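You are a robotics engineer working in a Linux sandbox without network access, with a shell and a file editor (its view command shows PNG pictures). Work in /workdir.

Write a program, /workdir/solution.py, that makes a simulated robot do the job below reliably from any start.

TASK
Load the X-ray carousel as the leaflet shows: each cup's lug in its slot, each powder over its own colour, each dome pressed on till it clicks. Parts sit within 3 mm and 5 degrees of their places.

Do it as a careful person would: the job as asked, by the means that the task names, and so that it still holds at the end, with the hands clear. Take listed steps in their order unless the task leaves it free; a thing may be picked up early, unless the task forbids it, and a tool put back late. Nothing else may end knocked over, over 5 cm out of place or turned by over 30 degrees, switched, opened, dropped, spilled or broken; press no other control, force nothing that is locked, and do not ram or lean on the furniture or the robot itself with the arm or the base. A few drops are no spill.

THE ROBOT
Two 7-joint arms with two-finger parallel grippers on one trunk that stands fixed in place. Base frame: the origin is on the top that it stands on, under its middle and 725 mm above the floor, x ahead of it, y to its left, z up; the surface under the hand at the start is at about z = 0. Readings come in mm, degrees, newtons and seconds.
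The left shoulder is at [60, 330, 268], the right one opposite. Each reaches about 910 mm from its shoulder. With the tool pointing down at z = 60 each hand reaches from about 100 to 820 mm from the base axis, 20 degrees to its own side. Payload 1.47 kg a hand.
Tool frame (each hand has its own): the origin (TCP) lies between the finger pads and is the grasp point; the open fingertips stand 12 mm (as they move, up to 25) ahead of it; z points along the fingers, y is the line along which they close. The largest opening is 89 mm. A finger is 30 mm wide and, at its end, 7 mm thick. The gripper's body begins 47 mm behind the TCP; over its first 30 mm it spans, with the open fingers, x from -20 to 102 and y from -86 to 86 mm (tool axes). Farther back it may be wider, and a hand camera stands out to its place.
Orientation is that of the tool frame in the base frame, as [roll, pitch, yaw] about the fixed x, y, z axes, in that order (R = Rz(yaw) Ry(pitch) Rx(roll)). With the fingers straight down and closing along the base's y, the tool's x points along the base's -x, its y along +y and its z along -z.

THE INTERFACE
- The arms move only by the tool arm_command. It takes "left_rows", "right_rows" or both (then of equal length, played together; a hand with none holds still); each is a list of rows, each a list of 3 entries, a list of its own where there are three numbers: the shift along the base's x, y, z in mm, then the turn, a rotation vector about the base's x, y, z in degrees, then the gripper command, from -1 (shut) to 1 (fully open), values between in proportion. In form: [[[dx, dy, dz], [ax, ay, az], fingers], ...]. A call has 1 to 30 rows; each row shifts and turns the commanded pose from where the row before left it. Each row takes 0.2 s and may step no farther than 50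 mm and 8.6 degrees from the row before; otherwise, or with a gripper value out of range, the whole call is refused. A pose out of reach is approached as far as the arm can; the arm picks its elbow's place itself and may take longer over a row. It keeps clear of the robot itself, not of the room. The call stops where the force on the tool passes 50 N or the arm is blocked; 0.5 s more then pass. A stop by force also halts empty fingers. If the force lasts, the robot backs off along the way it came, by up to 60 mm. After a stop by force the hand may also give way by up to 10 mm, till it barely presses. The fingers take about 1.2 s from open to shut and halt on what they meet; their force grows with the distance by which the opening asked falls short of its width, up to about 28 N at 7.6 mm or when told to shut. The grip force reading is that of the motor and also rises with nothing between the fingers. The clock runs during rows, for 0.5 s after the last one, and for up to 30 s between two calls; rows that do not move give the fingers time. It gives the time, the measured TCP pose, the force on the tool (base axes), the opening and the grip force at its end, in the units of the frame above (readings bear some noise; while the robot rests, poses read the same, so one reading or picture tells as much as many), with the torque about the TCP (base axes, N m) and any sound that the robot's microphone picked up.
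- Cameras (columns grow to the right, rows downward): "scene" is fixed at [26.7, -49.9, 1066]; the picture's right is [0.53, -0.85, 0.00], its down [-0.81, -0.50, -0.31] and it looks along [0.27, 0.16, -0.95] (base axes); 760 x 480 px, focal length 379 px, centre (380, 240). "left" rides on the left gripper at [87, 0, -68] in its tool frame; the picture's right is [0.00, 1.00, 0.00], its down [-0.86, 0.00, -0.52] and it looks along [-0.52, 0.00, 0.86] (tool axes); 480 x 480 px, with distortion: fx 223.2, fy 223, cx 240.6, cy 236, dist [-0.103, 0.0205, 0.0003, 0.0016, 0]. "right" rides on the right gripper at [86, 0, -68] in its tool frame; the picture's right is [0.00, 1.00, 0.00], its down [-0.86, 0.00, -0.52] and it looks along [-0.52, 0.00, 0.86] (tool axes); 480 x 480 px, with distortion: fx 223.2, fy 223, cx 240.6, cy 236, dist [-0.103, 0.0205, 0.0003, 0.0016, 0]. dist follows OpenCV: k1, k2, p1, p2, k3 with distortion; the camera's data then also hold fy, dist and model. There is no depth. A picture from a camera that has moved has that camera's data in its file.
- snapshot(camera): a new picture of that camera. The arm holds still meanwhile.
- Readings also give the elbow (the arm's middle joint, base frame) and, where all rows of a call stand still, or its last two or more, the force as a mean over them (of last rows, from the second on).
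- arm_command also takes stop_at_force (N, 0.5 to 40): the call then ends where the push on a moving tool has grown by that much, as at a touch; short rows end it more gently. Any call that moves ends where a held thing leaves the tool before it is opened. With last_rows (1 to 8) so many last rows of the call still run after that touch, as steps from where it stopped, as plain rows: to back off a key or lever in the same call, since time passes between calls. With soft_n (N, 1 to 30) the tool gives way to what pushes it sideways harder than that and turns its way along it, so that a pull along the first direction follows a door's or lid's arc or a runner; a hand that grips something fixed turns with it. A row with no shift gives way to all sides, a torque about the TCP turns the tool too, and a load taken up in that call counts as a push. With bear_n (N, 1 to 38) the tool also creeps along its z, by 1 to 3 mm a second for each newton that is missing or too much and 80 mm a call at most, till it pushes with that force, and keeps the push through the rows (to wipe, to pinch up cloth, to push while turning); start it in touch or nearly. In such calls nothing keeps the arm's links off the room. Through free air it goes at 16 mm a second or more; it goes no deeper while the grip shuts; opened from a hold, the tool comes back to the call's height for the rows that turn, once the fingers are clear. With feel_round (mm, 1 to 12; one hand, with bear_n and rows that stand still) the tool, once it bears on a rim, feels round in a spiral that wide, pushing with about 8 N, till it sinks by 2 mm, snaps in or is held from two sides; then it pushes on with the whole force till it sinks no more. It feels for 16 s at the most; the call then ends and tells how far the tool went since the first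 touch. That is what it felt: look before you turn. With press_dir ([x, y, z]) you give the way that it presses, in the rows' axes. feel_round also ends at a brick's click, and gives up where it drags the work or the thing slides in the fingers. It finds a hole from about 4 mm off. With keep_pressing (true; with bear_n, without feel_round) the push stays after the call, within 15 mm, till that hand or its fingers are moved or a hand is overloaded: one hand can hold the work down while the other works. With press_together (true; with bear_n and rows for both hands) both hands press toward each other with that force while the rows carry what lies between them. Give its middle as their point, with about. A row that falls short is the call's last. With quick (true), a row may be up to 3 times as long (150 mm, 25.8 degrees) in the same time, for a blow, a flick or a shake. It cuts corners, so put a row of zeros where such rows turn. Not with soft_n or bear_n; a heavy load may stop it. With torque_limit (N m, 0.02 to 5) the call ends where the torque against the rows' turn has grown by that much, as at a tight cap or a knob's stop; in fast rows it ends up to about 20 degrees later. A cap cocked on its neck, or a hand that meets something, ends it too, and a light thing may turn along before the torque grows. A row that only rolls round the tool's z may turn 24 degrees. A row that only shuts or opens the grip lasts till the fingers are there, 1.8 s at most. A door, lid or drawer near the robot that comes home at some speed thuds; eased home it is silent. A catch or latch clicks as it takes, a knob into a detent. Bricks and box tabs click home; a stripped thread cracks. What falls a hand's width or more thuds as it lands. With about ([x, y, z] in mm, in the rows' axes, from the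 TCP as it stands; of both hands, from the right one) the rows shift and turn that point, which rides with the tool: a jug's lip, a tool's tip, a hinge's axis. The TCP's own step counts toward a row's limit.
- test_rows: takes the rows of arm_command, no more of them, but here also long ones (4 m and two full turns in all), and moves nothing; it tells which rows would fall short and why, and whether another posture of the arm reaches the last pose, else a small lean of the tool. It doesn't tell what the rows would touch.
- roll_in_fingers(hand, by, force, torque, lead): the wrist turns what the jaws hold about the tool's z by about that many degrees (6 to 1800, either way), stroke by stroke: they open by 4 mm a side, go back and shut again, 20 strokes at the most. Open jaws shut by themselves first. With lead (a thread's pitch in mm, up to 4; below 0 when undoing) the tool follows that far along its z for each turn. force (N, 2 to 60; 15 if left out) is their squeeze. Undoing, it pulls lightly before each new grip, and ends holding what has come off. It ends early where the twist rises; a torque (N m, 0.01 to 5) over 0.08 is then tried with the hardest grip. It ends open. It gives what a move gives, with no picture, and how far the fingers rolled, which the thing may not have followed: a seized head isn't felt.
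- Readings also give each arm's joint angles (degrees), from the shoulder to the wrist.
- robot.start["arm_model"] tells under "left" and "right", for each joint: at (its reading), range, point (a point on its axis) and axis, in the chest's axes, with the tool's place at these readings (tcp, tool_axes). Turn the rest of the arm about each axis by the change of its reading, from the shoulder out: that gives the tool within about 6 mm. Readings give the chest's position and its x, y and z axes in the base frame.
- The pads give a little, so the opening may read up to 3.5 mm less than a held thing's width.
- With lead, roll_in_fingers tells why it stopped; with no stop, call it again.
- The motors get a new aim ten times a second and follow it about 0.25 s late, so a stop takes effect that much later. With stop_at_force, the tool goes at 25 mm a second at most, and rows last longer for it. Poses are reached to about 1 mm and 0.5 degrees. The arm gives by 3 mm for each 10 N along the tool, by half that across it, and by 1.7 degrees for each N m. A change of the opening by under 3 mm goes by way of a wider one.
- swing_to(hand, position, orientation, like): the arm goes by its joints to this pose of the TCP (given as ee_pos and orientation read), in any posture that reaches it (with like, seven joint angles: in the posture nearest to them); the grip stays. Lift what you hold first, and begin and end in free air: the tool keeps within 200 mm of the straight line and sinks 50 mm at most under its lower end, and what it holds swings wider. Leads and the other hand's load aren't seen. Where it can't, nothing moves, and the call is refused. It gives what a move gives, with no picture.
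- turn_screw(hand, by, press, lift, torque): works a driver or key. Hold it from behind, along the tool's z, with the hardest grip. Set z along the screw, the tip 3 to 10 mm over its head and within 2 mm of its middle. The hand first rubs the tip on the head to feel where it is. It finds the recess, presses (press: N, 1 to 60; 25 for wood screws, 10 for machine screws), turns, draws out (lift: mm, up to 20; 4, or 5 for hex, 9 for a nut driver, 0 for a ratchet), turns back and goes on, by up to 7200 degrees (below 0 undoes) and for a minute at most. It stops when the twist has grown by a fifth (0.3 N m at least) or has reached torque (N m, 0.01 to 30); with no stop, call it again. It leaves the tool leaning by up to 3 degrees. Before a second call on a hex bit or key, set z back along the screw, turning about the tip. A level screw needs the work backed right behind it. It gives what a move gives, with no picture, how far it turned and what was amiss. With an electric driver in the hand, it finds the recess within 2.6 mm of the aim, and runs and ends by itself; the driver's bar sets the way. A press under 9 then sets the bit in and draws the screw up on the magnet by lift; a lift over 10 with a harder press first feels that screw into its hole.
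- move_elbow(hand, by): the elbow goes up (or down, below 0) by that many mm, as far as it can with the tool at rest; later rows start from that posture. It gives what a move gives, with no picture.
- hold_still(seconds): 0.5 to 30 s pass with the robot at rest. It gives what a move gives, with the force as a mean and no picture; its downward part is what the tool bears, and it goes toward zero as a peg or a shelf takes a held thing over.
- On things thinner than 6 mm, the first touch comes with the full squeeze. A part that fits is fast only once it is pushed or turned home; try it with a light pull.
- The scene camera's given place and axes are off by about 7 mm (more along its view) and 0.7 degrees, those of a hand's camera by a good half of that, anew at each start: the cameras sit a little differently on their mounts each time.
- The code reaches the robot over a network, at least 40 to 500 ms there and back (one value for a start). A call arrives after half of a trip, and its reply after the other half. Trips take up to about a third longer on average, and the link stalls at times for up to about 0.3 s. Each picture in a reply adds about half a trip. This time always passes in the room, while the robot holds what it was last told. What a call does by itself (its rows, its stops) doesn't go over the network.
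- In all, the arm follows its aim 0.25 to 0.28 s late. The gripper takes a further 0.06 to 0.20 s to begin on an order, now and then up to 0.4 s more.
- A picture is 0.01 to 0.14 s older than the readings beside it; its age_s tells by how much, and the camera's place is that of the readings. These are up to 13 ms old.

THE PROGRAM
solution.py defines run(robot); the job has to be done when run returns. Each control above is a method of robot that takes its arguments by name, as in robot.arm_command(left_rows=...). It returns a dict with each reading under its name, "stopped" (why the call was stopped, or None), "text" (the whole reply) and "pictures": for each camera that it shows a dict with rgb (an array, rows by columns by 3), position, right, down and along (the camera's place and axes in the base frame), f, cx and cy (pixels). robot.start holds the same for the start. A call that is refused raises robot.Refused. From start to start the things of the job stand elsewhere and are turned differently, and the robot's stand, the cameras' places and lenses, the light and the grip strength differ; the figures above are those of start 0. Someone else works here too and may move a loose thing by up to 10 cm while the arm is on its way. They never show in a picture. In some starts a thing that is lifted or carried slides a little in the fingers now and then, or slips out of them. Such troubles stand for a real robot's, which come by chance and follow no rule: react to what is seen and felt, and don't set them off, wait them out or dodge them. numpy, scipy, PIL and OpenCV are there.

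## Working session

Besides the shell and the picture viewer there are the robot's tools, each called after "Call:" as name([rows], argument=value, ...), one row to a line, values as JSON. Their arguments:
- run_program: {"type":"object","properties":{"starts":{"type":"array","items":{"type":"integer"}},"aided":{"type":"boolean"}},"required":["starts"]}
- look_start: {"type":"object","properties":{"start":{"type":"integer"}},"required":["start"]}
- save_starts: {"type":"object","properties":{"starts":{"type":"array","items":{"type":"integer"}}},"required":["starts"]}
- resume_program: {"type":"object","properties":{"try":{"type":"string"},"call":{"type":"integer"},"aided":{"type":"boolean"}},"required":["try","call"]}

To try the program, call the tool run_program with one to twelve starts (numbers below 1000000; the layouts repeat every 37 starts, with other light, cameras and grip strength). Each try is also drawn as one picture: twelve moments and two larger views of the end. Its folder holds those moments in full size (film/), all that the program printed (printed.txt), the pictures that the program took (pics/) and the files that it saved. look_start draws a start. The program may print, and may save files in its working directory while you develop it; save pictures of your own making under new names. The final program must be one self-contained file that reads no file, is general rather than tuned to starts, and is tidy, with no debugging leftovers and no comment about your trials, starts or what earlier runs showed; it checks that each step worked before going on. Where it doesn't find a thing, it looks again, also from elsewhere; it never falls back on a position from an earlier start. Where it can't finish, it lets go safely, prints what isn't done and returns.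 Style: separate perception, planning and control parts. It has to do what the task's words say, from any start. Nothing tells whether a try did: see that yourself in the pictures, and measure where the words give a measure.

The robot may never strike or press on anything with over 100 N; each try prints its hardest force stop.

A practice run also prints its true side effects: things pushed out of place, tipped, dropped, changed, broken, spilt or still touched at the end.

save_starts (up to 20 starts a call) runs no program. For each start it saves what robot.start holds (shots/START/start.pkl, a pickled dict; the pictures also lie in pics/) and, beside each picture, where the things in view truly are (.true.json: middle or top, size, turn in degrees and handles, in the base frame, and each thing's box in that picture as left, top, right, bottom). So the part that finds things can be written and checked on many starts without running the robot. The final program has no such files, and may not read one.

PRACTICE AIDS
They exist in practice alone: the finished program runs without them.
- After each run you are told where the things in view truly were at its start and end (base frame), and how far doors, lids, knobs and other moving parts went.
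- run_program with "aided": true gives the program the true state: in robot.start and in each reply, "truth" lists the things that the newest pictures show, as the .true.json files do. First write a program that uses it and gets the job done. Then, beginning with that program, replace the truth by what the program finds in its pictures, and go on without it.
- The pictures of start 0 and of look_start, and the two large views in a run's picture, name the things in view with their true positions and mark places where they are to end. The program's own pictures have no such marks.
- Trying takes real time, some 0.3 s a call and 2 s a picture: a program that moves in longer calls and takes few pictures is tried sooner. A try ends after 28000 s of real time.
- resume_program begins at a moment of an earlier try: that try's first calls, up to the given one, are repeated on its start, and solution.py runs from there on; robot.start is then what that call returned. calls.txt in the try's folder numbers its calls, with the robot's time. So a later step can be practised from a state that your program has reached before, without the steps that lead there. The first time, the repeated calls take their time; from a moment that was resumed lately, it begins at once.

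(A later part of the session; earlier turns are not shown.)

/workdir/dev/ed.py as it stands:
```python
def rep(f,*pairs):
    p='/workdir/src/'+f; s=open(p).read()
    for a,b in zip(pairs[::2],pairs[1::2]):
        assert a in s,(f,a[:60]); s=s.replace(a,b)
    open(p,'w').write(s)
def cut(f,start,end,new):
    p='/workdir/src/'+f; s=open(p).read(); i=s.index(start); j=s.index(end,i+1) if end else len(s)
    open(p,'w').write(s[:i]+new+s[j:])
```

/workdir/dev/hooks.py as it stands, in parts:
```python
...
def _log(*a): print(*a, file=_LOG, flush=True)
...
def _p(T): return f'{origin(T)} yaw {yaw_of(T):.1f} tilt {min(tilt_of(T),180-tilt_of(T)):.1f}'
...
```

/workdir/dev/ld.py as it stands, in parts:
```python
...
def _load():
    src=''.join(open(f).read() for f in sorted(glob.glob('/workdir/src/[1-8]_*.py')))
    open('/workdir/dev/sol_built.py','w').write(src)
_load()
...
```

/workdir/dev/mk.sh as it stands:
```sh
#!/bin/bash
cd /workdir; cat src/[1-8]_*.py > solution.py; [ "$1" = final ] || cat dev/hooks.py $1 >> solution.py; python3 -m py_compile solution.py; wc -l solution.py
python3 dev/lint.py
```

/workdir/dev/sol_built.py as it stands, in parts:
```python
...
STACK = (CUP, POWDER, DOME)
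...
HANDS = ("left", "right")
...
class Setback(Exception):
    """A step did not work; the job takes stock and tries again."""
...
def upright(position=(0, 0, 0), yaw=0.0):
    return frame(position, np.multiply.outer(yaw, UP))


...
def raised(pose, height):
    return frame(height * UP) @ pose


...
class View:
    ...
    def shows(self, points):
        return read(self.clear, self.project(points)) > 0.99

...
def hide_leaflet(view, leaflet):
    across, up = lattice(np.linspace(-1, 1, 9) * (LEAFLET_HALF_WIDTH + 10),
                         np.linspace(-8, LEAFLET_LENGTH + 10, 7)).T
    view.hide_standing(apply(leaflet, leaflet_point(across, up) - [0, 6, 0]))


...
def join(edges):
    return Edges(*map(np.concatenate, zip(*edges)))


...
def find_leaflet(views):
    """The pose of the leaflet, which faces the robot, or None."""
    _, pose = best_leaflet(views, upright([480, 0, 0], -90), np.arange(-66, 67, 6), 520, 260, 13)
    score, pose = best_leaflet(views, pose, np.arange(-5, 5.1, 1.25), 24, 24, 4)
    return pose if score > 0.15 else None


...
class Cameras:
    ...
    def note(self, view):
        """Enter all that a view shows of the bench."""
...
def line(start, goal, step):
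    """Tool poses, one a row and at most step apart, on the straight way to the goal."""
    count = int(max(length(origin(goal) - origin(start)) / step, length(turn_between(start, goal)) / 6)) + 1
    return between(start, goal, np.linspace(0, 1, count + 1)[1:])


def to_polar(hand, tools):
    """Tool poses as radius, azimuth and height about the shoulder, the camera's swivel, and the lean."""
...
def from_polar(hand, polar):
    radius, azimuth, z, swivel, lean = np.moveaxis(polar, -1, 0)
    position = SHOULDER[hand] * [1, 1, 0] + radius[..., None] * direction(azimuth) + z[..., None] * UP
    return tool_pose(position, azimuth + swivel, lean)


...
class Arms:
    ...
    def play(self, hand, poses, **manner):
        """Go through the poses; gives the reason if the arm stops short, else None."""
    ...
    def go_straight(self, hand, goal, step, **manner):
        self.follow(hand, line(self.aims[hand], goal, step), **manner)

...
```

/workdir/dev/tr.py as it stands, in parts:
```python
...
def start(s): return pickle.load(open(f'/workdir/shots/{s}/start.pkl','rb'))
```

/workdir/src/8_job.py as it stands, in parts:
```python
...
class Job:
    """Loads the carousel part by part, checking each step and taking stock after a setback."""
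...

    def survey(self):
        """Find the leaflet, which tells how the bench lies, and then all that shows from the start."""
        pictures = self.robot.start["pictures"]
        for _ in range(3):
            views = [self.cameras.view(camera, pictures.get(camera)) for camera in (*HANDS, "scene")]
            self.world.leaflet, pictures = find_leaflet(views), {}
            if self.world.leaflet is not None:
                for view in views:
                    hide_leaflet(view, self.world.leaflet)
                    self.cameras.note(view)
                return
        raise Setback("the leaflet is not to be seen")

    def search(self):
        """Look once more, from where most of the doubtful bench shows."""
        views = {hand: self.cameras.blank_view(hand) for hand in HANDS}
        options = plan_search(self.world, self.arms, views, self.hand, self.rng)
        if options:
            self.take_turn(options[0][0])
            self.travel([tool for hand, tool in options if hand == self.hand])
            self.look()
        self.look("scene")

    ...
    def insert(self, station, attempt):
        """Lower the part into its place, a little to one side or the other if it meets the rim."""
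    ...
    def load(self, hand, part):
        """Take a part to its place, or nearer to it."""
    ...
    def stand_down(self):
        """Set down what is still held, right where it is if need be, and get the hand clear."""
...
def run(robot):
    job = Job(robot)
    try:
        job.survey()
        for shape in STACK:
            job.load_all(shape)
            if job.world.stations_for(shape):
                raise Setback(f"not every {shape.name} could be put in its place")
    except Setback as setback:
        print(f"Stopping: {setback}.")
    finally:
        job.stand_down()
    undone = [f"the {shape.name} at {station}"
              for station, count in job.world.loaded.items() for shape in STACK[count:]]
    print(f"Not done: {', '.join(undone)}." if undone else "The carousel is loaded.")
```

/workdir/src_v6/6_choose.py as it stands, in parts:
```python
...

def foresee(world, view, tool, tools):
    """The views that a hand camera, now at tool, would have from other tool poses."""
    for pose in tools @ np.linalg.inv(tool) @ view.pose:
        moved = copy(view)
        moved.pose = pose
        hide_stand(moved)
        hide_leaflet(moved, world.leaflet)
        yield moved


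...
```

```bash
cd /workdir/dev; cat > x.py <<'E'
import sys; sys.path.insert(0,'/workdir/dev')
from ed import *
cut('8_job.py','    def survey(self):','    def search(self):','''    def survey(self):
        """Find the leaflet, which tells how the bench lies, and then all else that shows.

        Until it is found, the hands only rise and turn on the spot to look elsewhere.
        """
        pictures = self.robot.start["pictures"]
        for turn in (0, 40, -80, -40):
            if turn:
                pictures = {}
                for hand in HANDS:
                    tool = self.arms.aims[hand]
                    self.arms.play(hand, line(tool, raised(tool @ upright(yaw=turn), 25), 20))
            views = [self.cameras.view(camera, pictures.get(camera)) for camera in (*HANDS, "scene")]
            self.world.leaflet = find_leaflet(views)
            if self.world.leaflet is not None:
                for view in views:
                    hide_leaflet(view, self.world.leaflet)
                    self.cameras.note(view)
                return
        raise Setback("the leaflet is not to be seen")

''')
cut('8_job.py','    except Setback as setback:\n        print(f"Stopping','','''    except (Setback, robot.Refused) as setback:
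        print(f"Stopping: {setback}.")
    finally:
        job.stand_down()
        undone = [f"the {shape.name} at {station}"
                  for station, count in job.world.loaded.items() for shape in STACK[count:]]
        print(f"Not done: {', '.join(undone)}." if undone else "The carousel is loaded.")
''')
E
python3 x.py; grep -h "^   #[123] " ../runs/030_start314/log.txt | cut -c1-200; python3 - <<'E'
import pickle,glob,numpy as np
for f in sorted(glob.glob('/workdir/shots/*/start.pkl'))[:12]:
    d=pickle.load(open(f,'rb')); print(d['left_ee_pos'],d['left_joint angles'][6],d['right_ee_pos'],d['right_joint angles'][6], d['arm_model']['left'][6]['range'] if isinstance(d['arm_model']['left'],list) else '')
E
```

```text
   #2 t9.6 arm_c r n10  [ 430.8 -184.3  272.1] [179.9   0.  137. ] F [-0.7  0.1  0. ] gap 89.0 J [  17  -15    4  125    1   70 -116]   
   #3 t12.2 arm_c r n9  [ 374.5 -273.4  300.1] [-180.     0.1   99.9] F [-0.2 -0.6  0.2] gap 89.0 J [  8 -31   2 134   1  78 -91]   
[403.3, 480.8, 332.1] 145.6 [462.1, 22.7, 323.6] -137.7 
[369.8, 278.1, 333.4] -142.7 [462.2, -27.4, 255.0] -142.0 
[68.5, 730.5, 312.3] 91.8 [463.0, 3.3, 290.9] -139.2 
[245.2, 685.2, 300.6] 117.7 [504.0, -63.0, 265.1] -146.3 
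[461.8, -27.1, 336.1] -136.3 [364.8, -525.4, 349.4] 139.3 
[440.5, 465.5, 294.9] 154.9 [386.2, 65.3, 326.8] -129.2 
[368.0, 555.1, 314.6] 142.0 [461.7, 29.2, 327.2] -137.2 
[382.1, 537.4, 293.8] 139.5 [460.9, 41.5, 244.1] -136.0 
[361.7, 423.6, 313.4] 147.9 [462.2, 26.9, 258.3] -136.8 
[342.6, 311.1, 335.3] -148.3 [390.4, -31.9, 285.0] -138.3 
[448.1, 457.9, 293.2] 151.7 [462.6, 13.4, 308.9] -138.0 
[406.5, 463.3, 258.8] 148.6 [455.5, 82.0, 246.7] -133.0 
```

```bash
cd /workdir/dev; cat > x.py <<'E'
import sys; sys.path.insert(0,'/workdir/dev')
from ed import *
cut('8_job.py','        pictures = self.robot.start["pictures"]\n        for turn','    def search(self):','''        pictures = self.robot.start["pictures"]
        for _ in range(4):
            views = [self.cameras.view(camera, pictures.get(camera)) for camera in (*HANDS, "scene")]
            self.world.leaflet, pictures = find_leaflet(views), {}
            if self.world.leaflet is not None:
                for view in views:
                    hide_leaflet(view, self.world.leaflet)
                    self.cameras.note(view)
                return
            for hand in HANDS:
                self.arms.go_straight(hand, plan_glance(hand, self.arms.aims[hand]), 20)
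        raise Setback("the leaflet is not to be seen")

''')
rep('8_job.py','''and then all else that shows.

        Until it is found, the hands only rise and turn on the spot to look elsewhere.
        """''','and then all else that shows."""')
rep('6_choose.py','def foresee(','''def plan_glance(hand, tool):
    """Another viewpoint that is safe while nothing is known of the room: a little higher, and turned on the spot."""
    polar = to_polar(hand, tool)
    return from_polar(hand, polar + [0, 0, 15, -np.copysign(50, polar[3]), 0])


def foresee(''')
E
python3 x.py; cat > glance.py <<'E'
_fl0 = find_leaflet; _NL = []
def find_leaflet(views):
    P = _fl0(views); _NL.append(1); _log('LEAFLET', None if P is None else _p(P))
    return P if len(_NL) > 3 else None
STACK0 = STACK
_la = Job.load_all
Job.load_all = lambda self, shape: None
E
./mk.sh dev/glance.py
```

```text
2254 solution.py
long lines: []
```

Call:
run_program(starts=[1,5], aided=true)

```text
start 1: the program ran to its end; ended at 28 s after 15 calls; force stops 0; side effects: none; picture: runs/031_start1/film.png
truly, at the start (base frame, mm): sample carousel middle [242.0, 100.0, 19.0], turned 59.0 degrees; blue powder sample middle [264.0, -120.0, 7.0], turned 128.0 degrees; sample cup middle [357.0, 344.0, 11.0], turned -125.0 degrees; red powder sample middle [327.0, -189.0, 7.0], turned 123.0 degrees; sample cup middle [439.0, 244.0, 11.0], turned 14.0 degrees; green powder sample middle [95.0, -167.0, 7.0], turned -109.0 degrees; sample cup middle [454.0, 595.0, 11.0], turned 142.0 degrees; yellow powder sample middle [418.0, -49.0, 7.0], turned 162.0 degrees; sample dome middle [485.0, 451.0, 12.0], turned 157.0 degrees; sample dome middle [291.0, 505.0, 12.0], turned -78.0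 degrees; sample dome middle [247.0, -253.0, 12.0], turned -113.0 degrees; sample dome middle [549.0, -281.0, 12.0], turned 152.0 degrees; leaflet middle [597.0, 86.0, 133.0], turned -94.0 degrees
truly, at the end (base frame, mm): sample carousel middle [242.0, 100.0, 19.0], turned 59.0 degrees; sample cup middle [67.0, 223.0, 11.0], turned 35.0 degrees; blue powder sample middle [264.0, -120.0, 7.0], turned 128.0 degrees; sample cup middle [357.0, 344.0, 11.0], turned -125.0 degrees; red powder sample middle [327.0, -189.0, 7.0], turned 123.0 degrees; sample cup middle [439.0, 244.0, 11.0], turned 14.0 degrees; green powder sample middle [95.0, -167.0, 7.0], turned -109.0 degrees; sample cup middle [454.0, 595.0, 11.0], turned 142.0 degrees; yellow powder sample middle [418.0, -49.0, 7.0], turned 162.0 degrees; sample dome middle [485.0, 451.0, 12.0], turned 157.0 degrees; sample dome middle [291.0, 505.0, 12.0], turned -78.0 degrees; sample dome middle [247.0, -253.0, 12.0], turned -113.0 degrees; sample dome middle [549.0, -281.0, 12.0], turned 152.0 degrees; leaflet middle [597.0, 86.0, 133.0], turned -94.0 degrees
Stopping: not every cup could be put in its place.
Not done: the cup at red, the powder at red, the dome at red, the cup at blue, the powder at blue, the dome at blue, the cup at yellow, the powder at yellow, the dome at yellow, the cup at green, the powder at green, the dome at green.

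start 5: the program ran to its end; ended at 27 s after 15 calls; force stops 0; side effects: none; picture: runs/031_start5/film.png
truly, at the start (base frame, mm): sample carousel middle [346.0, 186.0, 19.0], turned -142.0 degrees; sample cup middle [320.0, 367.0, 11.0], turned -45.0 degrees; blue powder sample middle [286.0, -3.0, 7.0], turned -134.0 degrees; sample cup middle [188.0, 665.0, 11.0], turned 32.0 degrees; red powder sample middle [375.0, 24.0, 7.0], turned -1.0 degrees; sample cup middle [169.0, 124.0, 11.0], turned 139.0 degrees; green powder sample middle [148.0, -104.0, 7.0], turned 45.0 degrees; sample cup middle [109.0, 474.0, 11.0], turned -4.0 degrees; yellow powder sample middle [379.0, -157.0, 7.0], turned 5.0 degrees; sample dome middle [352.0, 463.0, 12.0], turned -3.0 degrees; sample dome middle [363.0, 638.0, 12.0], turned 70.0 degrees; sample dome middle [455.0, -4.0, 12.0], turned -32.0 degrees; sample dome middle [266.0, -160.0, 12.0], turned 173.0 degrees; leaflet middle [628.0, 144.0, 133.0], turned -96.0 degrees; box of nitrile gloves middle [700.0, 680.0, 33.0], turned -86.0 degrees
truly, at the end (base frame, mm): sample carousel middle [346.0, 186.0, 19.0], turned -142.0 degrees; sample cup middle [320.0, 367.0, 11.0], turned -45.0 degrees; blue powder sample middle [286.0, -3.0, 7.0], turned -134.0 degrees; sample cup middle [188.0, 665.0, 11.0], turned 32.0 degrees; red powder sample middle [375.0, 24.0, 7.0], turned -1.0 degrees; sample cup middle [169.0, 124.0, 11.0], turned 139.0 degrees; green powder sample middle [148.0, -104.0, 7.0], turned 45.0 degrees; sample cup middle [109.0, 474.0, 11.0], turned -4.0 degrees; yellow powder sample middle [379.0, -157.0, 7.0], turned 5.0 degrees; sample dome middle [352.0, 463.0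, 12.0], turned -3.0 degrees; sample dome middle [363.0, 638.0, 12.0], turned 70.0 degrees; sample dome middle [455.0, -4.0, 12.0], turned -32.0 degrees; sample dome middle [266.0, -160.0, 12.0], turned 173.0 degrees; leaflet middle [628.0, 144.0, 133.0], turned -96.0 degrees
Stopping: not every cup could be put in its place.
Not done: the cup at red, the powder at red, the dome at red, the cup at blue, the powder at blue, the dome at blue, the cup at yellow, the powder at yellow, the dome at yellow, the cup at green, the powder at green, the dome at green.
```

```bash
cd /workdir; grep -hv snap runs/031_*/log.txt | cut -c1-170
```

```text
LEAFLET [503.1  92.1   0. ] yaw -93.5 tilt 0.0
   #1 t5.8 arm_c l n11  [370.  278.  347.5] [ 179.9    0.  -130.2] F [ 1.  -1.2  1.3] gap 89.0 J [  52  -38  -29  126  -18   89 -101]   
   #2 t8.7 arm_c r n11  [461.9 -27.5 270. ] [180.    0.  129.9] F [ 0.1 -0.2 -0.3] gap 88.7 J [ 26   5  12 104  -1  71 -92]   
LEAFLET [503.2  96.1   0. ] yaw -94.7 tilt 0.0
   #6 t14.8 arm_c l n11  [369.8 278.5 363.7] [180.    0.  -79.8] F [-0.1  0.4  0.1] gap 89.0 J [ 40 -34 -21 123 -12  90 -57]   
   #7 t17.6 arm_c r n11  [461.6 -26.7 285.5] [179.9   0.   80. ] F [ 0.4 -0.1 -0.4] gap 88.7 J [ 27   5  10 102  -1  73 -42]   
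LEAFLET [503.2  96.1   0. ] yaw -94.7 tilt 0.0
   #11 t24.0 arm_c l n11  [370.2 278.  378.9] [-179.9    0.   -29.9] F [-0.6  0.2 -0.3] gap 89.0 J [ 27 -32 -12 120  -6  91 -13]   
   #12 t26.9 arm_c r n11  [462.1 -27.7 301.6] [179.9  -0.1  29.9] F [0.  0.1 0.6] gap 88.7 J [ 28   5   9 100  -1  76   8]   
LEAFLET [543.2  52.    0. ] yaw -98.5 tilt 0.0
  survey -> [543.2  52.    0. ] yaw -98.5 tilt 0.0d[483,454]e19s8 d[290,507]e21s8 bp[264,-119]e19s6 yp[419,-49]e16s6 c[359,350]e18s4L c[456,595]e23s3L c[433,246]e17s5L d[
END real 34.88358402252197
LEAFLET [530.9 149.5   0. ] yaw -96.0 tilt 0.0
   #1 t5.8 arm_c l n11  [404.2 496.3 322.1] [179.9   0.  130. ] F [ 0.4 -0.2 -0.4] gap 89.1 J [-36 -19   9 120   3  78 101]   
   #2 t8.7 arm_c r n11  [385.4  69.8 346.2] [179.9   0.1 129.8] F [0.3 0.3 0.5] gap 88.8 J [ 48   8   3  89   0  84 -79]   
LEAFLET [527.5 154.1   0. ] yaw -97.2 tilt 0.0
   #6 t14.7 arm_c l n11  [404.8 497.5 337.8] [179.8   0.   79.8] F [ 0.4  0.1 -0.4] gap 89.1 J [-29 -19   3 118   1  81  53]   
   #7 t17.5 arm_c r n11  [385.4  70.3 360.8] [179.8   0.   79.9] F [ 0.1 -0.3 -0.1] gap 88.8 J [ 50   8   1  85   0  86 -29]   
LEAFLET [530.7 158.2   0. ] yaw -98.5 tilt 0.0
   #11 t23.7 arm_c l n11  [405.1 496.1 352.6] [179.8  -0.2  30. ] F [ 0.2 -0.7  0.2] gap 89.1 J [-22 -18  -3 115  -1  83   5]   
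   #12 t26.5 arm_c r n11  [385.   70.7 376. ] [-180.    -0.1   29.9] F [-0.1  0.9  0. ] gap 88.8 J [52  9 -1 82  0 89 21]   
LEAFLET [531.8 158.5   0. ] yaw -97.2 tilt 0.0
  survey -> [531.8 158.5   0. ] yaw -97.2 tilt 0.0d[367,640]e17s9 d[355,464]e17s8 d[452,2]e17s9 rp[373,31]e17s5 c[320,369]e19s5L c[187,665]e21s4L c[105,476]e23s5L d[264,-
END real 35.64438843727112
```

```bash
cd /workdir; dev/mk.sh
```

```text
2247 solution.py
long lines: []
```

Call:
run_program(starts=[297,298,299,300,304,306,313,316,317,320,322,323], aided=true)

```text
start 297: the program ran to its end; ended at 486 s after 286 calls; force stops 0; side effects: none; picture: runs/032_start297/film.png
truly, at the start (base frame, mm): sample carousel middle [242.0, 100.0, 19.0], turned 59.0 degrees; blue powder sample middle [264.0, -120.0, 7.0], turned 128.0 degrees; sample cup middle [357.0, 344.0, 11.0], turned -125.0 degrees; red powder sample middle [327.0, -189.0, 7.0], turned 123.0 degrees; sample cup middle [439.0, 244.0, 11.0], turned 14.0 degrees; green powder sample middle [95.0, -167.0, 7.0], turned -109.0 degrees; sample cup middle [454.0, 595.0, 11.0], turned 142.0 degrees; yellow powder sample middle [418.0, -49.0, 7.0], turned 162.0 degrees; sample dome middle [485.0, 451.0, 12.0], turned 157.0 degrees; sample dome middle [291.0, 505.0, 12.0], turned -78.0 degrees; sample dome middle [247.0, -253.0, 12.0], turned -113.0 degrees; sample dome middle [549.0, -281.0, 12.0], turned 152.0 degrees; leaflet middle [597.0, 86.0, 133.0], turned -94.0 degrees
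truly, at the end (base frame, mm): sample carousel middle [242.0, 100.0, 19.0], turned 59.0 degrees; sample cup middle [228.0, 155.0, 23.0], turned 103.0 degrees; blue powder sample middle [190.0, 87.0, 36.0], turned 124.0 degrees; sample cup middle [257.0, 45.0, 23.0], turned -76.0 degrees; red powder sample middle [229.0, 151.0, 36.0], turned 117.0 degrees; sample cup middle [297.0, 113.0, 23.0], turned 14.0 degrees; green powder sample middle [293.0, 112.0, 36.0], turned -105.0 degrees; sample cup middle [187.0, 86.0, 23.0], turned -166.0 degrees; yellow powder sample middle [256.0, 49.0, 36.0], turned 146.0 degrees; sample dome middle [293.0, 112.0, 40.0], turned 152.0 degrees; sample dome middle [229.0, 151.0, 40.0], turned -84.0 degrees; sample dome middle [190.0, 87.0, 40.0], turned -118.0 degrees; sample dome middle [256.0, 48.0, 40.0], turned 135.0 degrees
Setback: a cup is not where it was seen.
The carousel is loaded.

start 298: the program ran to its end; ended at 488 s after 277 calls; force stops 0; side effects: none; picture: runs/032_start298/film.png
truly, at the start (base frame, mm): sample carousel middle [304.0, -71.0, 19.0], turned -79.0 degrees; sample cup middle [105.0, -171.0, 11.0], turned 88.0 degrees; blue powder sample middle [361.0, -306.0, 7.0], turned -167.0 degrees; sample cup middle [183.0, 415.0, 11.0], turned -167.0 degrees; red powder sample middle [242.0, -409.0, 7.0], turned -93.0 degrees; sample cup middle [189.0, 297.0, 11.0], turned 166.0 degrees; green powder sample middle [256.0, -338.0, 7.0], turned -25.0 degrees; sample cup middle [230.0, 85.0, 11.0], turned 64.0 degrees; yellow powder sample middle [78.0, -37.0, 7.0], turned -7.0 degrees; sample dome middle [338.0, 217.0, 12.0], turned -88.0 degrees; sample dome middle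 [519.0, 263.0, 12.0], turned 27.0 degrees; sample dome middle [340.0, -388.0, 12.0], turned -163.0 degrees; sample dome middle [245.0, -230.0, 12.0], turned -125.0 degrees; leaflet middle [583.0, -92.0, 133.0], turned -85.0 degrees; box of nitrile gloves middle [650.0, 430.0, 33.0], turned -86.0 degrees
truly, at the end (base frame, mm): sample carousel middle [303.0, -71.0, 19.0], turned -79.0 degrees; sample cup middle [256.0, -40.0, 23.0], turned 145.0 degrees; blue powder sample middle [333.0, -28.0, 36.0], turned -151.0 degrees; sample cup middle [272.0, -118.0, 23.0], turned -124.0 degrees; red powder sample middle [348.0, -101.0, 36.0], turned -87.0 degrees; sample cup middle [351.0, -103.0, 23.0], turned -34.0 degrees; green powder sample middle [273.0, -116.0, 36.0], turned -17.0 degrees; sample cup middle [335.0, -25.0, 23.0], turned 56.0 degrees; yellow powder sample middle [259.0, -41.0, 36.0], turned 9.0 degrees; sample dome middle [333.0, -28.0, 40.0], turned -82.0 degrees; sample dome middle [259.0, -42.0, 40.0], turned 12.0 degrees; sample dome middle [274.0, -115.0, 40.0], turned -156.0 degrees; sample dome middle [348.0, -101.0, 40.0], turned -119.0 degrees; box of nitrile gloves middle [650.0, 430.0, 33.0], turned -86.0 degrees
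The carousel is loaded.

start 299: the program ran to its end; ended at 495 s after 293 calls; force stops 0; side effects: none; picture: runs/032_start299/film.png
truly, at the start (base frame, mm): sample carousel middle [269.0, -117.0, 19.0], turned -91.0 degrees; sample cup middle [124.0, 19.0, 11.0], turned -93.0 degrees; blue powder sample middle [388.0, -346.0, 7.0], turned 64.0 degrees; sample cup middle [94.0, 111.0, 11.0], turned 107.0 degrees; red powder sample middle [118.0, -400.0, 7.0], turned -21.0 degrees; sample cup middle [225.0, 61.0, 11.0], turned 118.0 degrees; green powder sample middle [299.0, -401.0, 7.0], turned 122.0 degrees; sample cup middle [375.0, 176.0, 11.0], turned 37.0 degrees; yellow powder sample middle [268.0, -546.0, 7.0], turned 17.0 degrees; sample dome middle [455.0, 346.0, 12.0], turned 107.0 degrees; sample dome middle [353.0, 322.0, 12.0], turned 170.0 degrees; sample dome middle [187.0, -293.0, 12.0], turned -101.0 degrees; sample dome middle [467.0, -183.0, 12.0], turned 180.0 degrees; leaflet middle [628.0, -31.0, 133.0], turned -87.0 degrees
truly, at the end (base frame, mm): sample carousel middle [269.0, -117.0, 19.0], turned -91.0 degrees; sample cup middle [228.0, -157.0, 23.0], turned -136.0 degrees; blue powder sample middle [307.0, -81.0, 36.0], turned 79.0 degrees; sample cup middle [229.0, -77.0, 23.0], turned 134.0 degrees; red powder sample middle [306.0, -155.0, 36.0], turned -6.0 degrees; sample cup middle [310.0, -78.0, 23.0], turned 45.0 degrees; green powder sample middle [231.0, -154.0, 36.0], turned 136.0 degrees; sample cup middle [308.0, -158.0, 23.0], turned -46.0 degrees; yellow powder sample middle [232.0, -79.0, 36.0], turned 31.0 degrees; sample dome middle [307.0, -81.0, 40.0], turned 101.0 degrees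; sample dome middle [232.0, -79.0, 40.0], turned 165.0 degrees; sample dome middle [231.0, -154.0, 40.0], turned -97.0 degrees; sample dome middle [306.0, -155.0, 40.0], turned -176.0 degrees
The carousel is loaded.

start 300: the program ran to its end; ended at 663 s after 334 calls; force stops 0; side effects: none; picture: runs/032_start300/film.png
truly, at the start (base frame, mm): sample carousel middle [468.0, -240.0, 19.0], turned -144.0 degrees; sample cup middle [299.0, -160.0, 11.0], turned 6.0 degrees; blue powder sample middle [637.0, -409.0, 7.0], turned 45.0 degrees; sample cup middle [231.0, -203.0, 11.0], turned -54.0 degrees; red powder sample middle [584.0, -431.0, 7.0], turned 46.0 degrees; sample cup middle [116.0, 221.0, 11.0], turned 49.0 degrees; green powder sample middle [360.0, -533.0, 7.0], turned 69.0 degrees; sample cup middle [-47.0, -126.0, 11.0], turned 72.0 degrees; yellow powder sample middle [569.0, -339.0, 7.0], turned -121.0 degrees; sample dome middle [252.0, 20.0, 12.0], turned -17.0 degrees; sample dome middle [235.0, -98.0, 12.0], turned -75.0 degrees; sample dome middle [612.0, -535.0, 12.0], turned 6.0 degrees; sample dome middle [365.0, -428.0, 12.0], turned 179.0 degrees; leaflet middle [594.0, 0.0, 133.0], turned -44.0 degrees
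truly, at the end (base frame, mm): sample carousel middle [467.0, -240.0, 19.0], turned -144.0 degrees; sample cup middle [477.0, -184.0, 23.0], turned 82.0 degrees; blue powder sample middle [520.0, -249.0, 36.0], turned 47.0 degrees; sample cup middle [524.0, -249.0, 23.0], turned -9.0 degrees; red powder sample middle [459.0, -292.0, 36.0], turned 47.0 degrees; sample cup middle [459.0, -296.0, 23.0], turned -100.0 degrees; green powder sample middle [416.0, -232.0, 36.0], turned 81.0 degrees; sample cup middle [412.0, -231.0, 23.0], turned 172.0 degrees; yellow powder sample middle [476.0, -188.0, 36.0], turned -132.0 degrees; sample dome middle [520.0, -249.0, 40.0], turned -25.0 degrees; sample dome middle [476.0, -188.0, 40.0], turned -73.0 degrees; sample dome middle [459.0, -292.0, 40.0], turned -24.0 degrees; sample dome middle [415.0, -232.0, 40.0], turned -179.0 degrees; box of nitrile gloves middle [297.0, 410.0, 33.0], turned -41.0 degrees; leaflet middle [594.0, 0.0, 133.0], turned -44.0 degrees
Setback: a cup is not where it was seen.
Setback: a cup is not where it was seen.
Setback: stopped in row 9 (right hand): the held thing left the tool.
Setback: the dome no longer sits well in the fingers.
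The carousel is loaded.

start 304: the program ran to its end; ended at 446 s after 259 calls; force stops 0; side effects: none; picture: runs/032_start304/film.png
truly, at the start (base frame, mm): sample carousel middle [384.0, -230.0, 19.0], turned 178.0 degrees; sample cup middle [137.0, -130.0, 11.0], turned 44.0 degrees; blue powder sample middle [338.0, -61.0, 7.0], turned 1.0 degrees; sample cup middle [353.0, 176.0, 11.0], turned -65.0 degrees; red powder sample middle [156.0, -476.0, 7.0], turned 83.0 degrees; sample cup middle [357.0, 309.0, 11.0], turned 160.0 degrees; green powder sample middle [199.0, -243.0, 7.0], turned 100.0 degrees; sample cup middle [102.0, 58.0, 11.0], turned -84.0 degrees; yellow powder sample middle [461.0, -368.0, 7.0], turned 8.0 degrees; sample dome middle [408.0, -56.0, 12.0], turned -151.0 degrees; sample dome middle [140.0, 169.0, 12.0], turned 92.0 degrees; sample dome middle [324.0, -404.0, 12.0], turned -144.0 degrees; sample dome middle [438.0, -507.0, 12.0], turned -69.0 degrees; leaflet middle [600.0, -115.0, 133.0], turned -88.0 degrees
truly, at the end (base frame, mm): sample carousel middle [384.0, -230.0, 19.0], turned 178.0 degrees; sample cup middle [423.0, -272.0, 23.0], turned -45.0 degrees; blue powder sample middle [420.0, -269.0, 36.0], turned 4.0 degrees; sample cup middle [426.0, -192.0, 23.0], turned 43.0 degrees; red powder sample middle [345.0, -266.0, 36.0], turned 95.0 degrees; sample cup middle [345.0, -188.0, 23.0], turned 134.0 degrees; green powder sample middle [348.0, -191.0, 36.0], turned 103.0 degrees; sample cup middle [342.0, -269.0, 23.0], turned -136.0 degrees; yellow powder sample middle [423.0, -194.0, 36.0], turned 21.0 degrees; sample dome middle [423.0, -194.0, 40.0], turned -148.0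 degrees; sample dome middle [348.0, -191.0, 40.0], turned 114.0 degrees; sample dome middle [345.0, -266.0, 40.0], turned -131.0 degrees; sample dome middle [420.0, -269.0, 40.0], turned -66.0 degrees
The carousel is loaded.

start 306: the program ran to its end; ended at 553 s after 287 calls; force stops 0; side effects: none; picture: runs/032_start306/film.png
truly, at the start (base frame, mm): sample carousel middle [276.0, 217.0, 19.0], turned -112.0 degrees; sample cup middle [135.0, 422.0, 11.0], turned -83.0 degrees; blue powder sample middle [284.0, -55.0, 7.0], turned 35.0 degrees; sample cup middle [246.0, 411.0, 11.0], turned 110.0 degrees; red powder sample middle [353.0, 10.0, 7.0], turned -94.0 degrees; sample cup middle [421.0, 662.0, 11.0], turned 93.0 degrees; green powder sample middle [101.0, 118.0, 7.0], turned 35.0 degrees; sample cup middle [404.0, 391.0, 11.0], turned 179.0 degrees; yellow powder sample middle [480.0, -103.0, 7.0], turned 93.0 degrees; sample dome middle [235.0, 722.0, 12.0], turned 63.0 degrees; sample dome middle [239.0, 516.0, 12.0], turned 90.0 degrees; sample dome middle [317.0, -189.0, 12.0], turned 5.0 degrees; sample dome middle [205.0, -125.0, 12.0], turned 67.0 degrees; leaflet middle [623.0, 229.0, 133.0], turned -73.0 degrees
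truly, at the end (base frame, mm): sample carousel middle [353.0, 179.0, 19.0], turned -111.0 degrees; sample cup middle [376.0, 128.0, 23.0], turned -66.0 degrees; blue powder sample middle [401.0, 201.0, 36.0], turned 40.0 degrees; sample cup middle [330.0, 231.0, 23.0], turned 114.0 degrees; red powder sample middle [375.0, 131.0, 36.0], turned -89.0 degrees; sample cup middle [404.0, 202.0, 23.0], turned 24.0 degrees; green powder sample middle [305.0, 156.0, 36.0], turned 40.0 degrees; sample cup middle [301.0, 155.0, 23.0], turned -157.0 degrees; yellow powder sample middle [331.0, 228.0, 36.0], turned 98.0 degrees; sample dome middle [401.0, 201.0, 40.0], turned 58.0 degrees; sample dome middle [331.0, 228.0, 40.0], turned 94.0 degrees; sample dome middle [375.0, 131.0, 40.0], turned 9.0 degrees; sample dome middle [305.0, 157.0, 40.0], turned 71.0 degrees
Setback: the views of the carousel do not agree.
Setback: a cup is not where it was seen.
Setback: stopped in row 7 (left hand): the held thing left the tool.
The carousel is loaded.

start 313: the program ran to its end; ended at 485 s after 299 calls; force stops 0; side effects: none; picture: runs/032_start313/film.png
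truly, at the start (base frame, mm): sample carousel middle [196.0, 66.0, 19.0], turned 149.0 degrees; sample cup middle [141.0, -132.0, 11.0], turned -106.0 degrees; blue powder sample middle [277.0, -248.0, 7.0], turned 175.0 degrees; sample cup middle [198.0, 342.0, 11.0], turned -1.0 degrees; red powder sample middle [178.0, -402.0, 7.0], turned -104.0 degrees; sample cup middle [322.0, 373.0, 11.0], turned -83.0 degrees; green powder sample middle [425.0, -160.0, 7.0], turned -88.0 degrees; sample cup middle [258.0, 260.0, 11.0], turned -180.0 degrees; yellow powder sample middle [323.0, -135.0, 7.0], turned 147.0 degrees; sample dome middle [325.0, 448.0, 12.0], turned -139.0 degrees; sample dome middle [373.0, 278.0, 12.0], turned -142.0 degrees; sample dome middle [-5.0, -213.0, 12.0], turned -158.0 degrees; sample dome middle [382.0, -298.0, 12.0], turned 142.0 degrees; leaflet middle [566.0, 92.0, 133.0], turned -97.0 degrees
truly, at the end (base frame, mm): sample carousel middle [196.0, 66.0, 19.0], turned 149.0 degrees; sample cup middle [251.0, 79.0, 23.0], turned 15.0 degrees; blue powder sample middle [208.0, 14.0, 36.0], turned -171.0 degrees; sample cup middle [140.0, 52.0, 23.0], turned -165.0 degrees; red powder sample middle [143.0, 53.0, 36.0], turned -71.0 degrees; sample cup middle [210.0, 11.0, 23.0], turned -75.0 degrees; green powder sample middle [183.0, 117.0, 36.0], turned -65.0 degrees; sample cup middle [182.0, 121.0, 23.0], turned 105.0 degrees; yellow powder sample middle [247.0, 78.0, 36.0], turned 161.0 degrees; sample dome middle [183.0, 117.0, 40.0], turned -146.0 degrees; sample dome middle [247.0, 78.0, 40.0], turned -138.0 degrees; sample dome middle [144.0, 53.0, 40.0], turned 15.0 degrees; sample dome middle [209.0, 14.0, 40.0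], turned 116.0 degrees
Setback: the left hand did not get hold of the cup.
The carousel is loaded.

start 316: the program ran to its end; ended at 563 s after 322 calls; force stops 0; side effects: none; picture: runs/032_start316/film.png
truly, at the start (base frame, mm): sample carousel middle [178.0, 55.0, 19.0], turned -87.0 degrees; sample cup middle [249.0, 283.0, 11.0], turned -155.0 degrees; blue powder sample middle [228.0, -267.0, 7.0], turned 11.0 degrees; sample cup middle [430.0, 455.0, 11.0], turned 6.0 degrees; red powder sample middle [291.0, -104.0, 7.0], turned -102.0 degrees; sample cup middle [253.0, 378.0, 11.0], turned -161.0 degrees; green powder sample middle [145.0, -235.0, 7.0], turned 87.0 degrees; sample cup middle [510.0, 349.0, 11.0], turned 100.0 degrees; yellow powder sample middle [195.0, -152.0, 7.0], turned 145.0 degrees; sample dome middle [333.0, 445.0, 12.0], turned 105.0 degrees; sample dome middle [303.0, 192.0, 12.0], turned 65.0 degrees; sample dome middle [268.0, -346.0, 12.0], turned 61.0 degrees; sample dome middle [334.0, -243.0, 12.0], turned 158.0 degrees; leaflet middle [579.0, 48.0, 133.0], turned -86.0 degrees; box of nitrile gloves middle [650.0, 530.0, 33.0], turned -86.0 degrees
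truly, at the end (base frame, mm): sample carousel middle [178.0, 55.0, 19.0], turned -87.0 degrees; sample cup middle [141.0, 13.0, 23.0], turned -132.0 degrees; blue powder sample middle [215.0, 94.0, 36.0], turned 29.0 degrees; sample cup middle [220.0, 16.0, 23.0], turned -42.0 degrees; red powder sample middle [217.0, 19.0, 36.0], turned -94.0 degrees; sample cup middle [137.0, 93.0, 23.0], turned 137.0 degrees; green powder sample middle [143.0, 16.0, 36.0], turned 94.0 degrees; sample cup middle [217.0, 96.0, 23.0], turned 49.0 degrees; yellow powder sample middle [140.0, 90.0, 36.0], turned 152.0 degrees; sample dome middle [215.0, 93.0, 40.0], turned 123.0 degrees; sample dome middle [143.0, 15.0, 40.0], turned 72.0 degrees; sample dome middle [139.0, 90.0, 40.0], turned 27.0 degrees; sample dome middle [217.0, 19.0, 40.0], turned 145.0 degrees
Setback: stopped in row 7 (left hand): the held thing left the tool.
The carousel is loaded.

start 317: the program ran to its end; ended at 419 s after 276 calls; force stops 0; side effects: none; picture: runs/032_start317/film.png
truly, at the start (base frame, mm): sample carousel middle [226.0, 35.0, 19.0], turned -89.0 degrees; sample cup middle [179.0, -135.0, 11.0], turned 155.0 degrees; blue powder sample middle [63.0, -99.0, 7.0], turned 179.0 degrees; sample cup middle [357.0, 476.0, 11.0], turned 174.0 degrees; red powder sample middle [374.0, 56.0, 7.0], turned -27.0 degrees; sample cup middle [278.0, 289.0, 11.0], turned -122.0 degrees; green powder sample middle [229.0, -358.0, 7.0], turned 111.0 degrees; sample cup middle [71.0, 142.0, 11.0], turned 179.0 degrees; yellow powder sample middle [280.0, -174.0, 7.0], turned -143.0 degrees; sample dome middle [205.0, 475.0, 12.0], turned -46.0 degrees; sample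 dome middle [258.0, 201.0, 12.0], turned -125.0 degrees; sample dome middle [225.0, -275.0, 12.0], turned 178.0 degrees; sample dome middle [301.0, -303.0, 12.0], turned 19.0 degrees; leaflet middle [528.0, 39.0, 133.0], turned -84.0 degrees; box of nitrile gloves middle [600.0, 480.0, 33.0], turned -86.0 degrees
truly, at the end (base frame, mm): sample carousel middle [226.0, 35.0, 19.0], turned -90.0 degrees; sample cup middle [185.0, 76.0, 23.0], turned 136.0 degrees; blue powder sample middle [263.0, 74.0, 36.0], turned -176.0 degrees; sample cup middle [266.0, 76.0, 23.0], turned 44.0 degrees; red powder sample middle [264.0, -2.0, 36.0], turned -41.0 degrees; sample cup middle [187.0, -5.0, 23.0], turned -135.0 degrees; green powder sample middle [190.0, -2.0, 36.0], turned 136.0 degrees; sample cup middle [267.0, -5.0, 23.0], turned -45.0 degrees; yellow powder sample middle [188.0, 73.0, 36.0], turned -157.0 degrees; sample dome middle [188.0, 73.0, 40.0], turned -60.0 degrees; sample dome middle [263.0, 73.0, 40.0], turned -120.0 degrees; sample dome middle [189.0, -2.0, 40.0], turned -178.0 degrees; sample dome middle [264.0, -2.0, 40.0], turned 4.0 degrees; box of nitrile gloves middle [600.0, 480.0, 33.0], turned -86.0 degrees
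Setback: the left hand has no free way.
The carousel is loaded.

start 320: the program ran to its end; ended at 628 s after 308 calls; force stops 0; side effects: none; picture: runs/032_start320/film.png
truly, at the start (base frame, mm): sample carousel middle [269.0, 257.0, 19.0], turned -90.0 degrees; sample cup middle [53.0, 450.0, 11.0], turned 1.0 degrees; blue powder sample middle [332.0, 120.0, 7.0], turned -8.0 degrees; sample cup middle [110.0, 626.0, 11.0], turned 89.0 degrees; red powder sample middle [259.0, 43.0, 7.0], turned 89.0 degrees; sample cup middle [349.0, 421.0, 11.0], turned -23.0 degrees; green powder sample middle [298.0, -44.0, 7.0], turned -21.0 degrees; sample cup middle [291.0, 502.0, 11.0], turned 155.0 degrees; yellow powder sample middle [364.0, -66.0, 7.0], turned -139.0 degrees; sample dome middle [211.0, 401.0, 12.0], turned 96.0 degrees; sample dome middle [413.0, 573.0, 12.0], turned -159.0 degrees; sample dome middle [441.0, -135.0, 12.0], turned -174.0 degrees; sample dome middle [239.0, -156.0, 12.0], turned -56.0 degrees; leaflet middle [550.0, 227.0, 133.0], turned -84.0 degrees
truly, at the end (base frame, mm): sample carousel middle [269.0, 257.0, 19.0], turned -90.0 degrees; sample cup middle [228.0, 217.0, 23.0], turned -135.0 degrees; blue powder sample middle [306.0, 294.0, 36.0], turned -7.0 degrees; sample cup middle [308.0, 296.0, 23.0], turned 45.0 degrees; red powder sample middle [306.0, 219.0, 36.0], turned 94.0 degrees; sample cup middle [309.0, 216.0, 23.0], turned -44.0 degrees; green powder sample middle [231.0, 219.0, 36.0], turned -15.0 degrees; sample cup middle [228.0, 297.0, 23.0], turned 135.0 degrees; yellow powder sample middle [230.0, 295.0, 36.0], turned -72.0 degrees; sample dome middle [231.0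, 294.0, 40.0], turned 82.0 degrees; sample dome middle [305.0, 294.0, 40.0], turned -165.0 degrees; sample dome middle [306.0, 219.0, 40.0], turned -179.0 degrees; sample dome middle [231.0, 219.0, 40.0], turned -72.0 degrees
Setback: stopped in row 11 (left hand): the held thing left the tool.
Setback: stopped in row 7 (left hand): the held thing left the tool.
The carousel is loaded.

start 322: the program ran to its end; ended at 531 s after 330 calls; force stops 0; side effects: none; picture: runs/032_start322/film.png
truly, at the start (base frame, mm): sample carousel middle [239.0, -269.0, 19.0], turned 101.0 degrees; sample cup middle [227.0, -77.0, 11.0], turned -74.0 degrees; blue powder sample middle [191.0, -506.0, 7.0], turned 156.0 degrees; sample cup middle [470.0, 96.0, 11.0], turned 87.0 degrees; red powder sample middle [59.0, -712.0, 7.0], turned 68.0 degrees; sample cup middle [101.0, 167.0, 11.0], turned 155.0 degrees; green powder sample middle [346.0, -487.0, 7.0], turned 70.0 degrees; sample cup middle [80.0, -138.0, 11.0], turned -94.0 degrees; yellow powder sample middle [74.0, -582.0, 7.0], turned 147.0 degrees; sample dome middle [156.0, -40.0, 12.0], turned 79.0 degrees; sample dome middle [298.0, -76.0, 12.0], turned -8.0 degrees; sample dome middle [255.0, -565.0, 12.0], turned -157.0 degrees; sample dome middle [275.0, -444.0, 12.0], turned -10.0 degrees; leaflet middle [485.0, -295.0, 133.0], turned -89.0 degrees; box of nitrile gloves middle [600.0, 180.0, 33.0], turned -86.0 degrees
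truly, at the end (base frame, mm): sample carousel middle [238.0, -269.0, 19.0], turned 100.0 degrees; sample cup middle [285.0, -301.0, 23.0], turned -35.0 degrees; blue powder sample middle [208.0, -313.0, 36.0], turned -178.0 degrees; sample cup middle [271.0, -223.0, 23.0], turned 56.0 degrees; red powder sample middle [195.0, -239.0, 36.0], turned 124.0 degrees; sample cup middle [206.0, -317.0, 23.0], turned -124.0 degrees; green powder sample middle [269.0, -226.0, 36.0], turned 105.0 degrees; sample cup middle [191.0, -237.0, 23.0], turned 147.0 degrees; yellow powder sample middle [282.0, -299.0, 36.0], turned 141.0 degrees; sample dome middle [269.0, -226.0, 40.0], turned 84.0 degrees; sample dome middle [194.0, -239.0, 40.0], turned -22.0 degrees; sample dome middle [208.0, -314.0, 40.0], turned -161.0 degrees; sample dome middle [282.0, -299.0, 40.0], turned -26.0 degrees; box of nitrile gloves middle [600.0, 180.0, 33.0], turned -86.0 degrees
Setback: a cup is not where it was seen.
Setback: a cup is not where it was seen.
The carousel is loaded.

start 323: the program ran to its end; ended at 392 s after 256 calls; force stops 0; side effects: none; picture: runs/032_start323/film.png
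truly, at the start (base frame, mm): sample carousel middle [275.0, -341.0, 19.0], turned 60.0 degrees; sample cup middle [403.0, -86.0, 11.0], turned 58.0 degrees; blue powder sample middle [349.0, -502.0, 7.0], turned -161.0 degrees; sample cup middle [221.0, 128.0, 11.0], turned 49.0 degrees; red powder sample middle [76.0, -623.0, 7.0], turned -111.0 degrees; sample cup middle [268.0, -53.0, 11.0], turned -82.0 degrees; green powder sample middle [247.0, -149.0, 7.0], turned -163.0 degrees; sample cup middle [188.0, 44.0, 11.0], turned 7.0 degrees; yellow powder sample middle [115.0, -253.0, 7.0], turned 37.0 degrees; sample dome middle [452.0, 82.0, 12.0], turned 179.0 degrees; sample dome middle [274.0, 218.0, 12.0], turned 179.0 degrees; sample dome middle [334.0, -711.0, 12.0], turned -128.0 degrees; sample dome middle [326.0, -578.0, 12.0], turned -68.0 degrees; leaflet middle [555.0, -331.0, 133.0], turned -92.0 degrees
truly, at the end (base frame, mm): sample carousel middle [275.0, -341.0, 19.0], turned 60.0 degrees; sample cup middle [329.0, -327.0, 23.0], turned 14.0 degrees; blue powder sample middle [223.0, -355.0, 36.0], turned -136.0 degrees; sample cup middle [219.0, -356.0, 23.0], turned -164.0 degrees; red powder sample middle [261.0, -289.0, 36.0], turned -106.0 degrees; sample cup middle [289.0, -397.0, 23.0], turned -75.0 degrees; green powder sample middle [326.0, -328.0, 36.0], turned -149.0 degrees; sample cup middle [260.0, -286.0, 23.0], turned 106.0 degrees; yellow powder sample middle [289.0, -393.0, 36.0], turned 31.0 degrees; sample dome middle [261.0, -290.0, 40.0], turned 85.0 degrees; sample dome middle [223.0, -355.0, 40.0], turned -157.0 degrees; sample dome middle [325.0, -328.0, 40.0], turned -124.0 degrees; sample dome middle [288.0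, -393.0, 40.0], turned -84.0 degrees; box of nitrile gloves middle [650.0, 230.0, 33.0], turned -86.0 degrees
The carousel is loaded.
```

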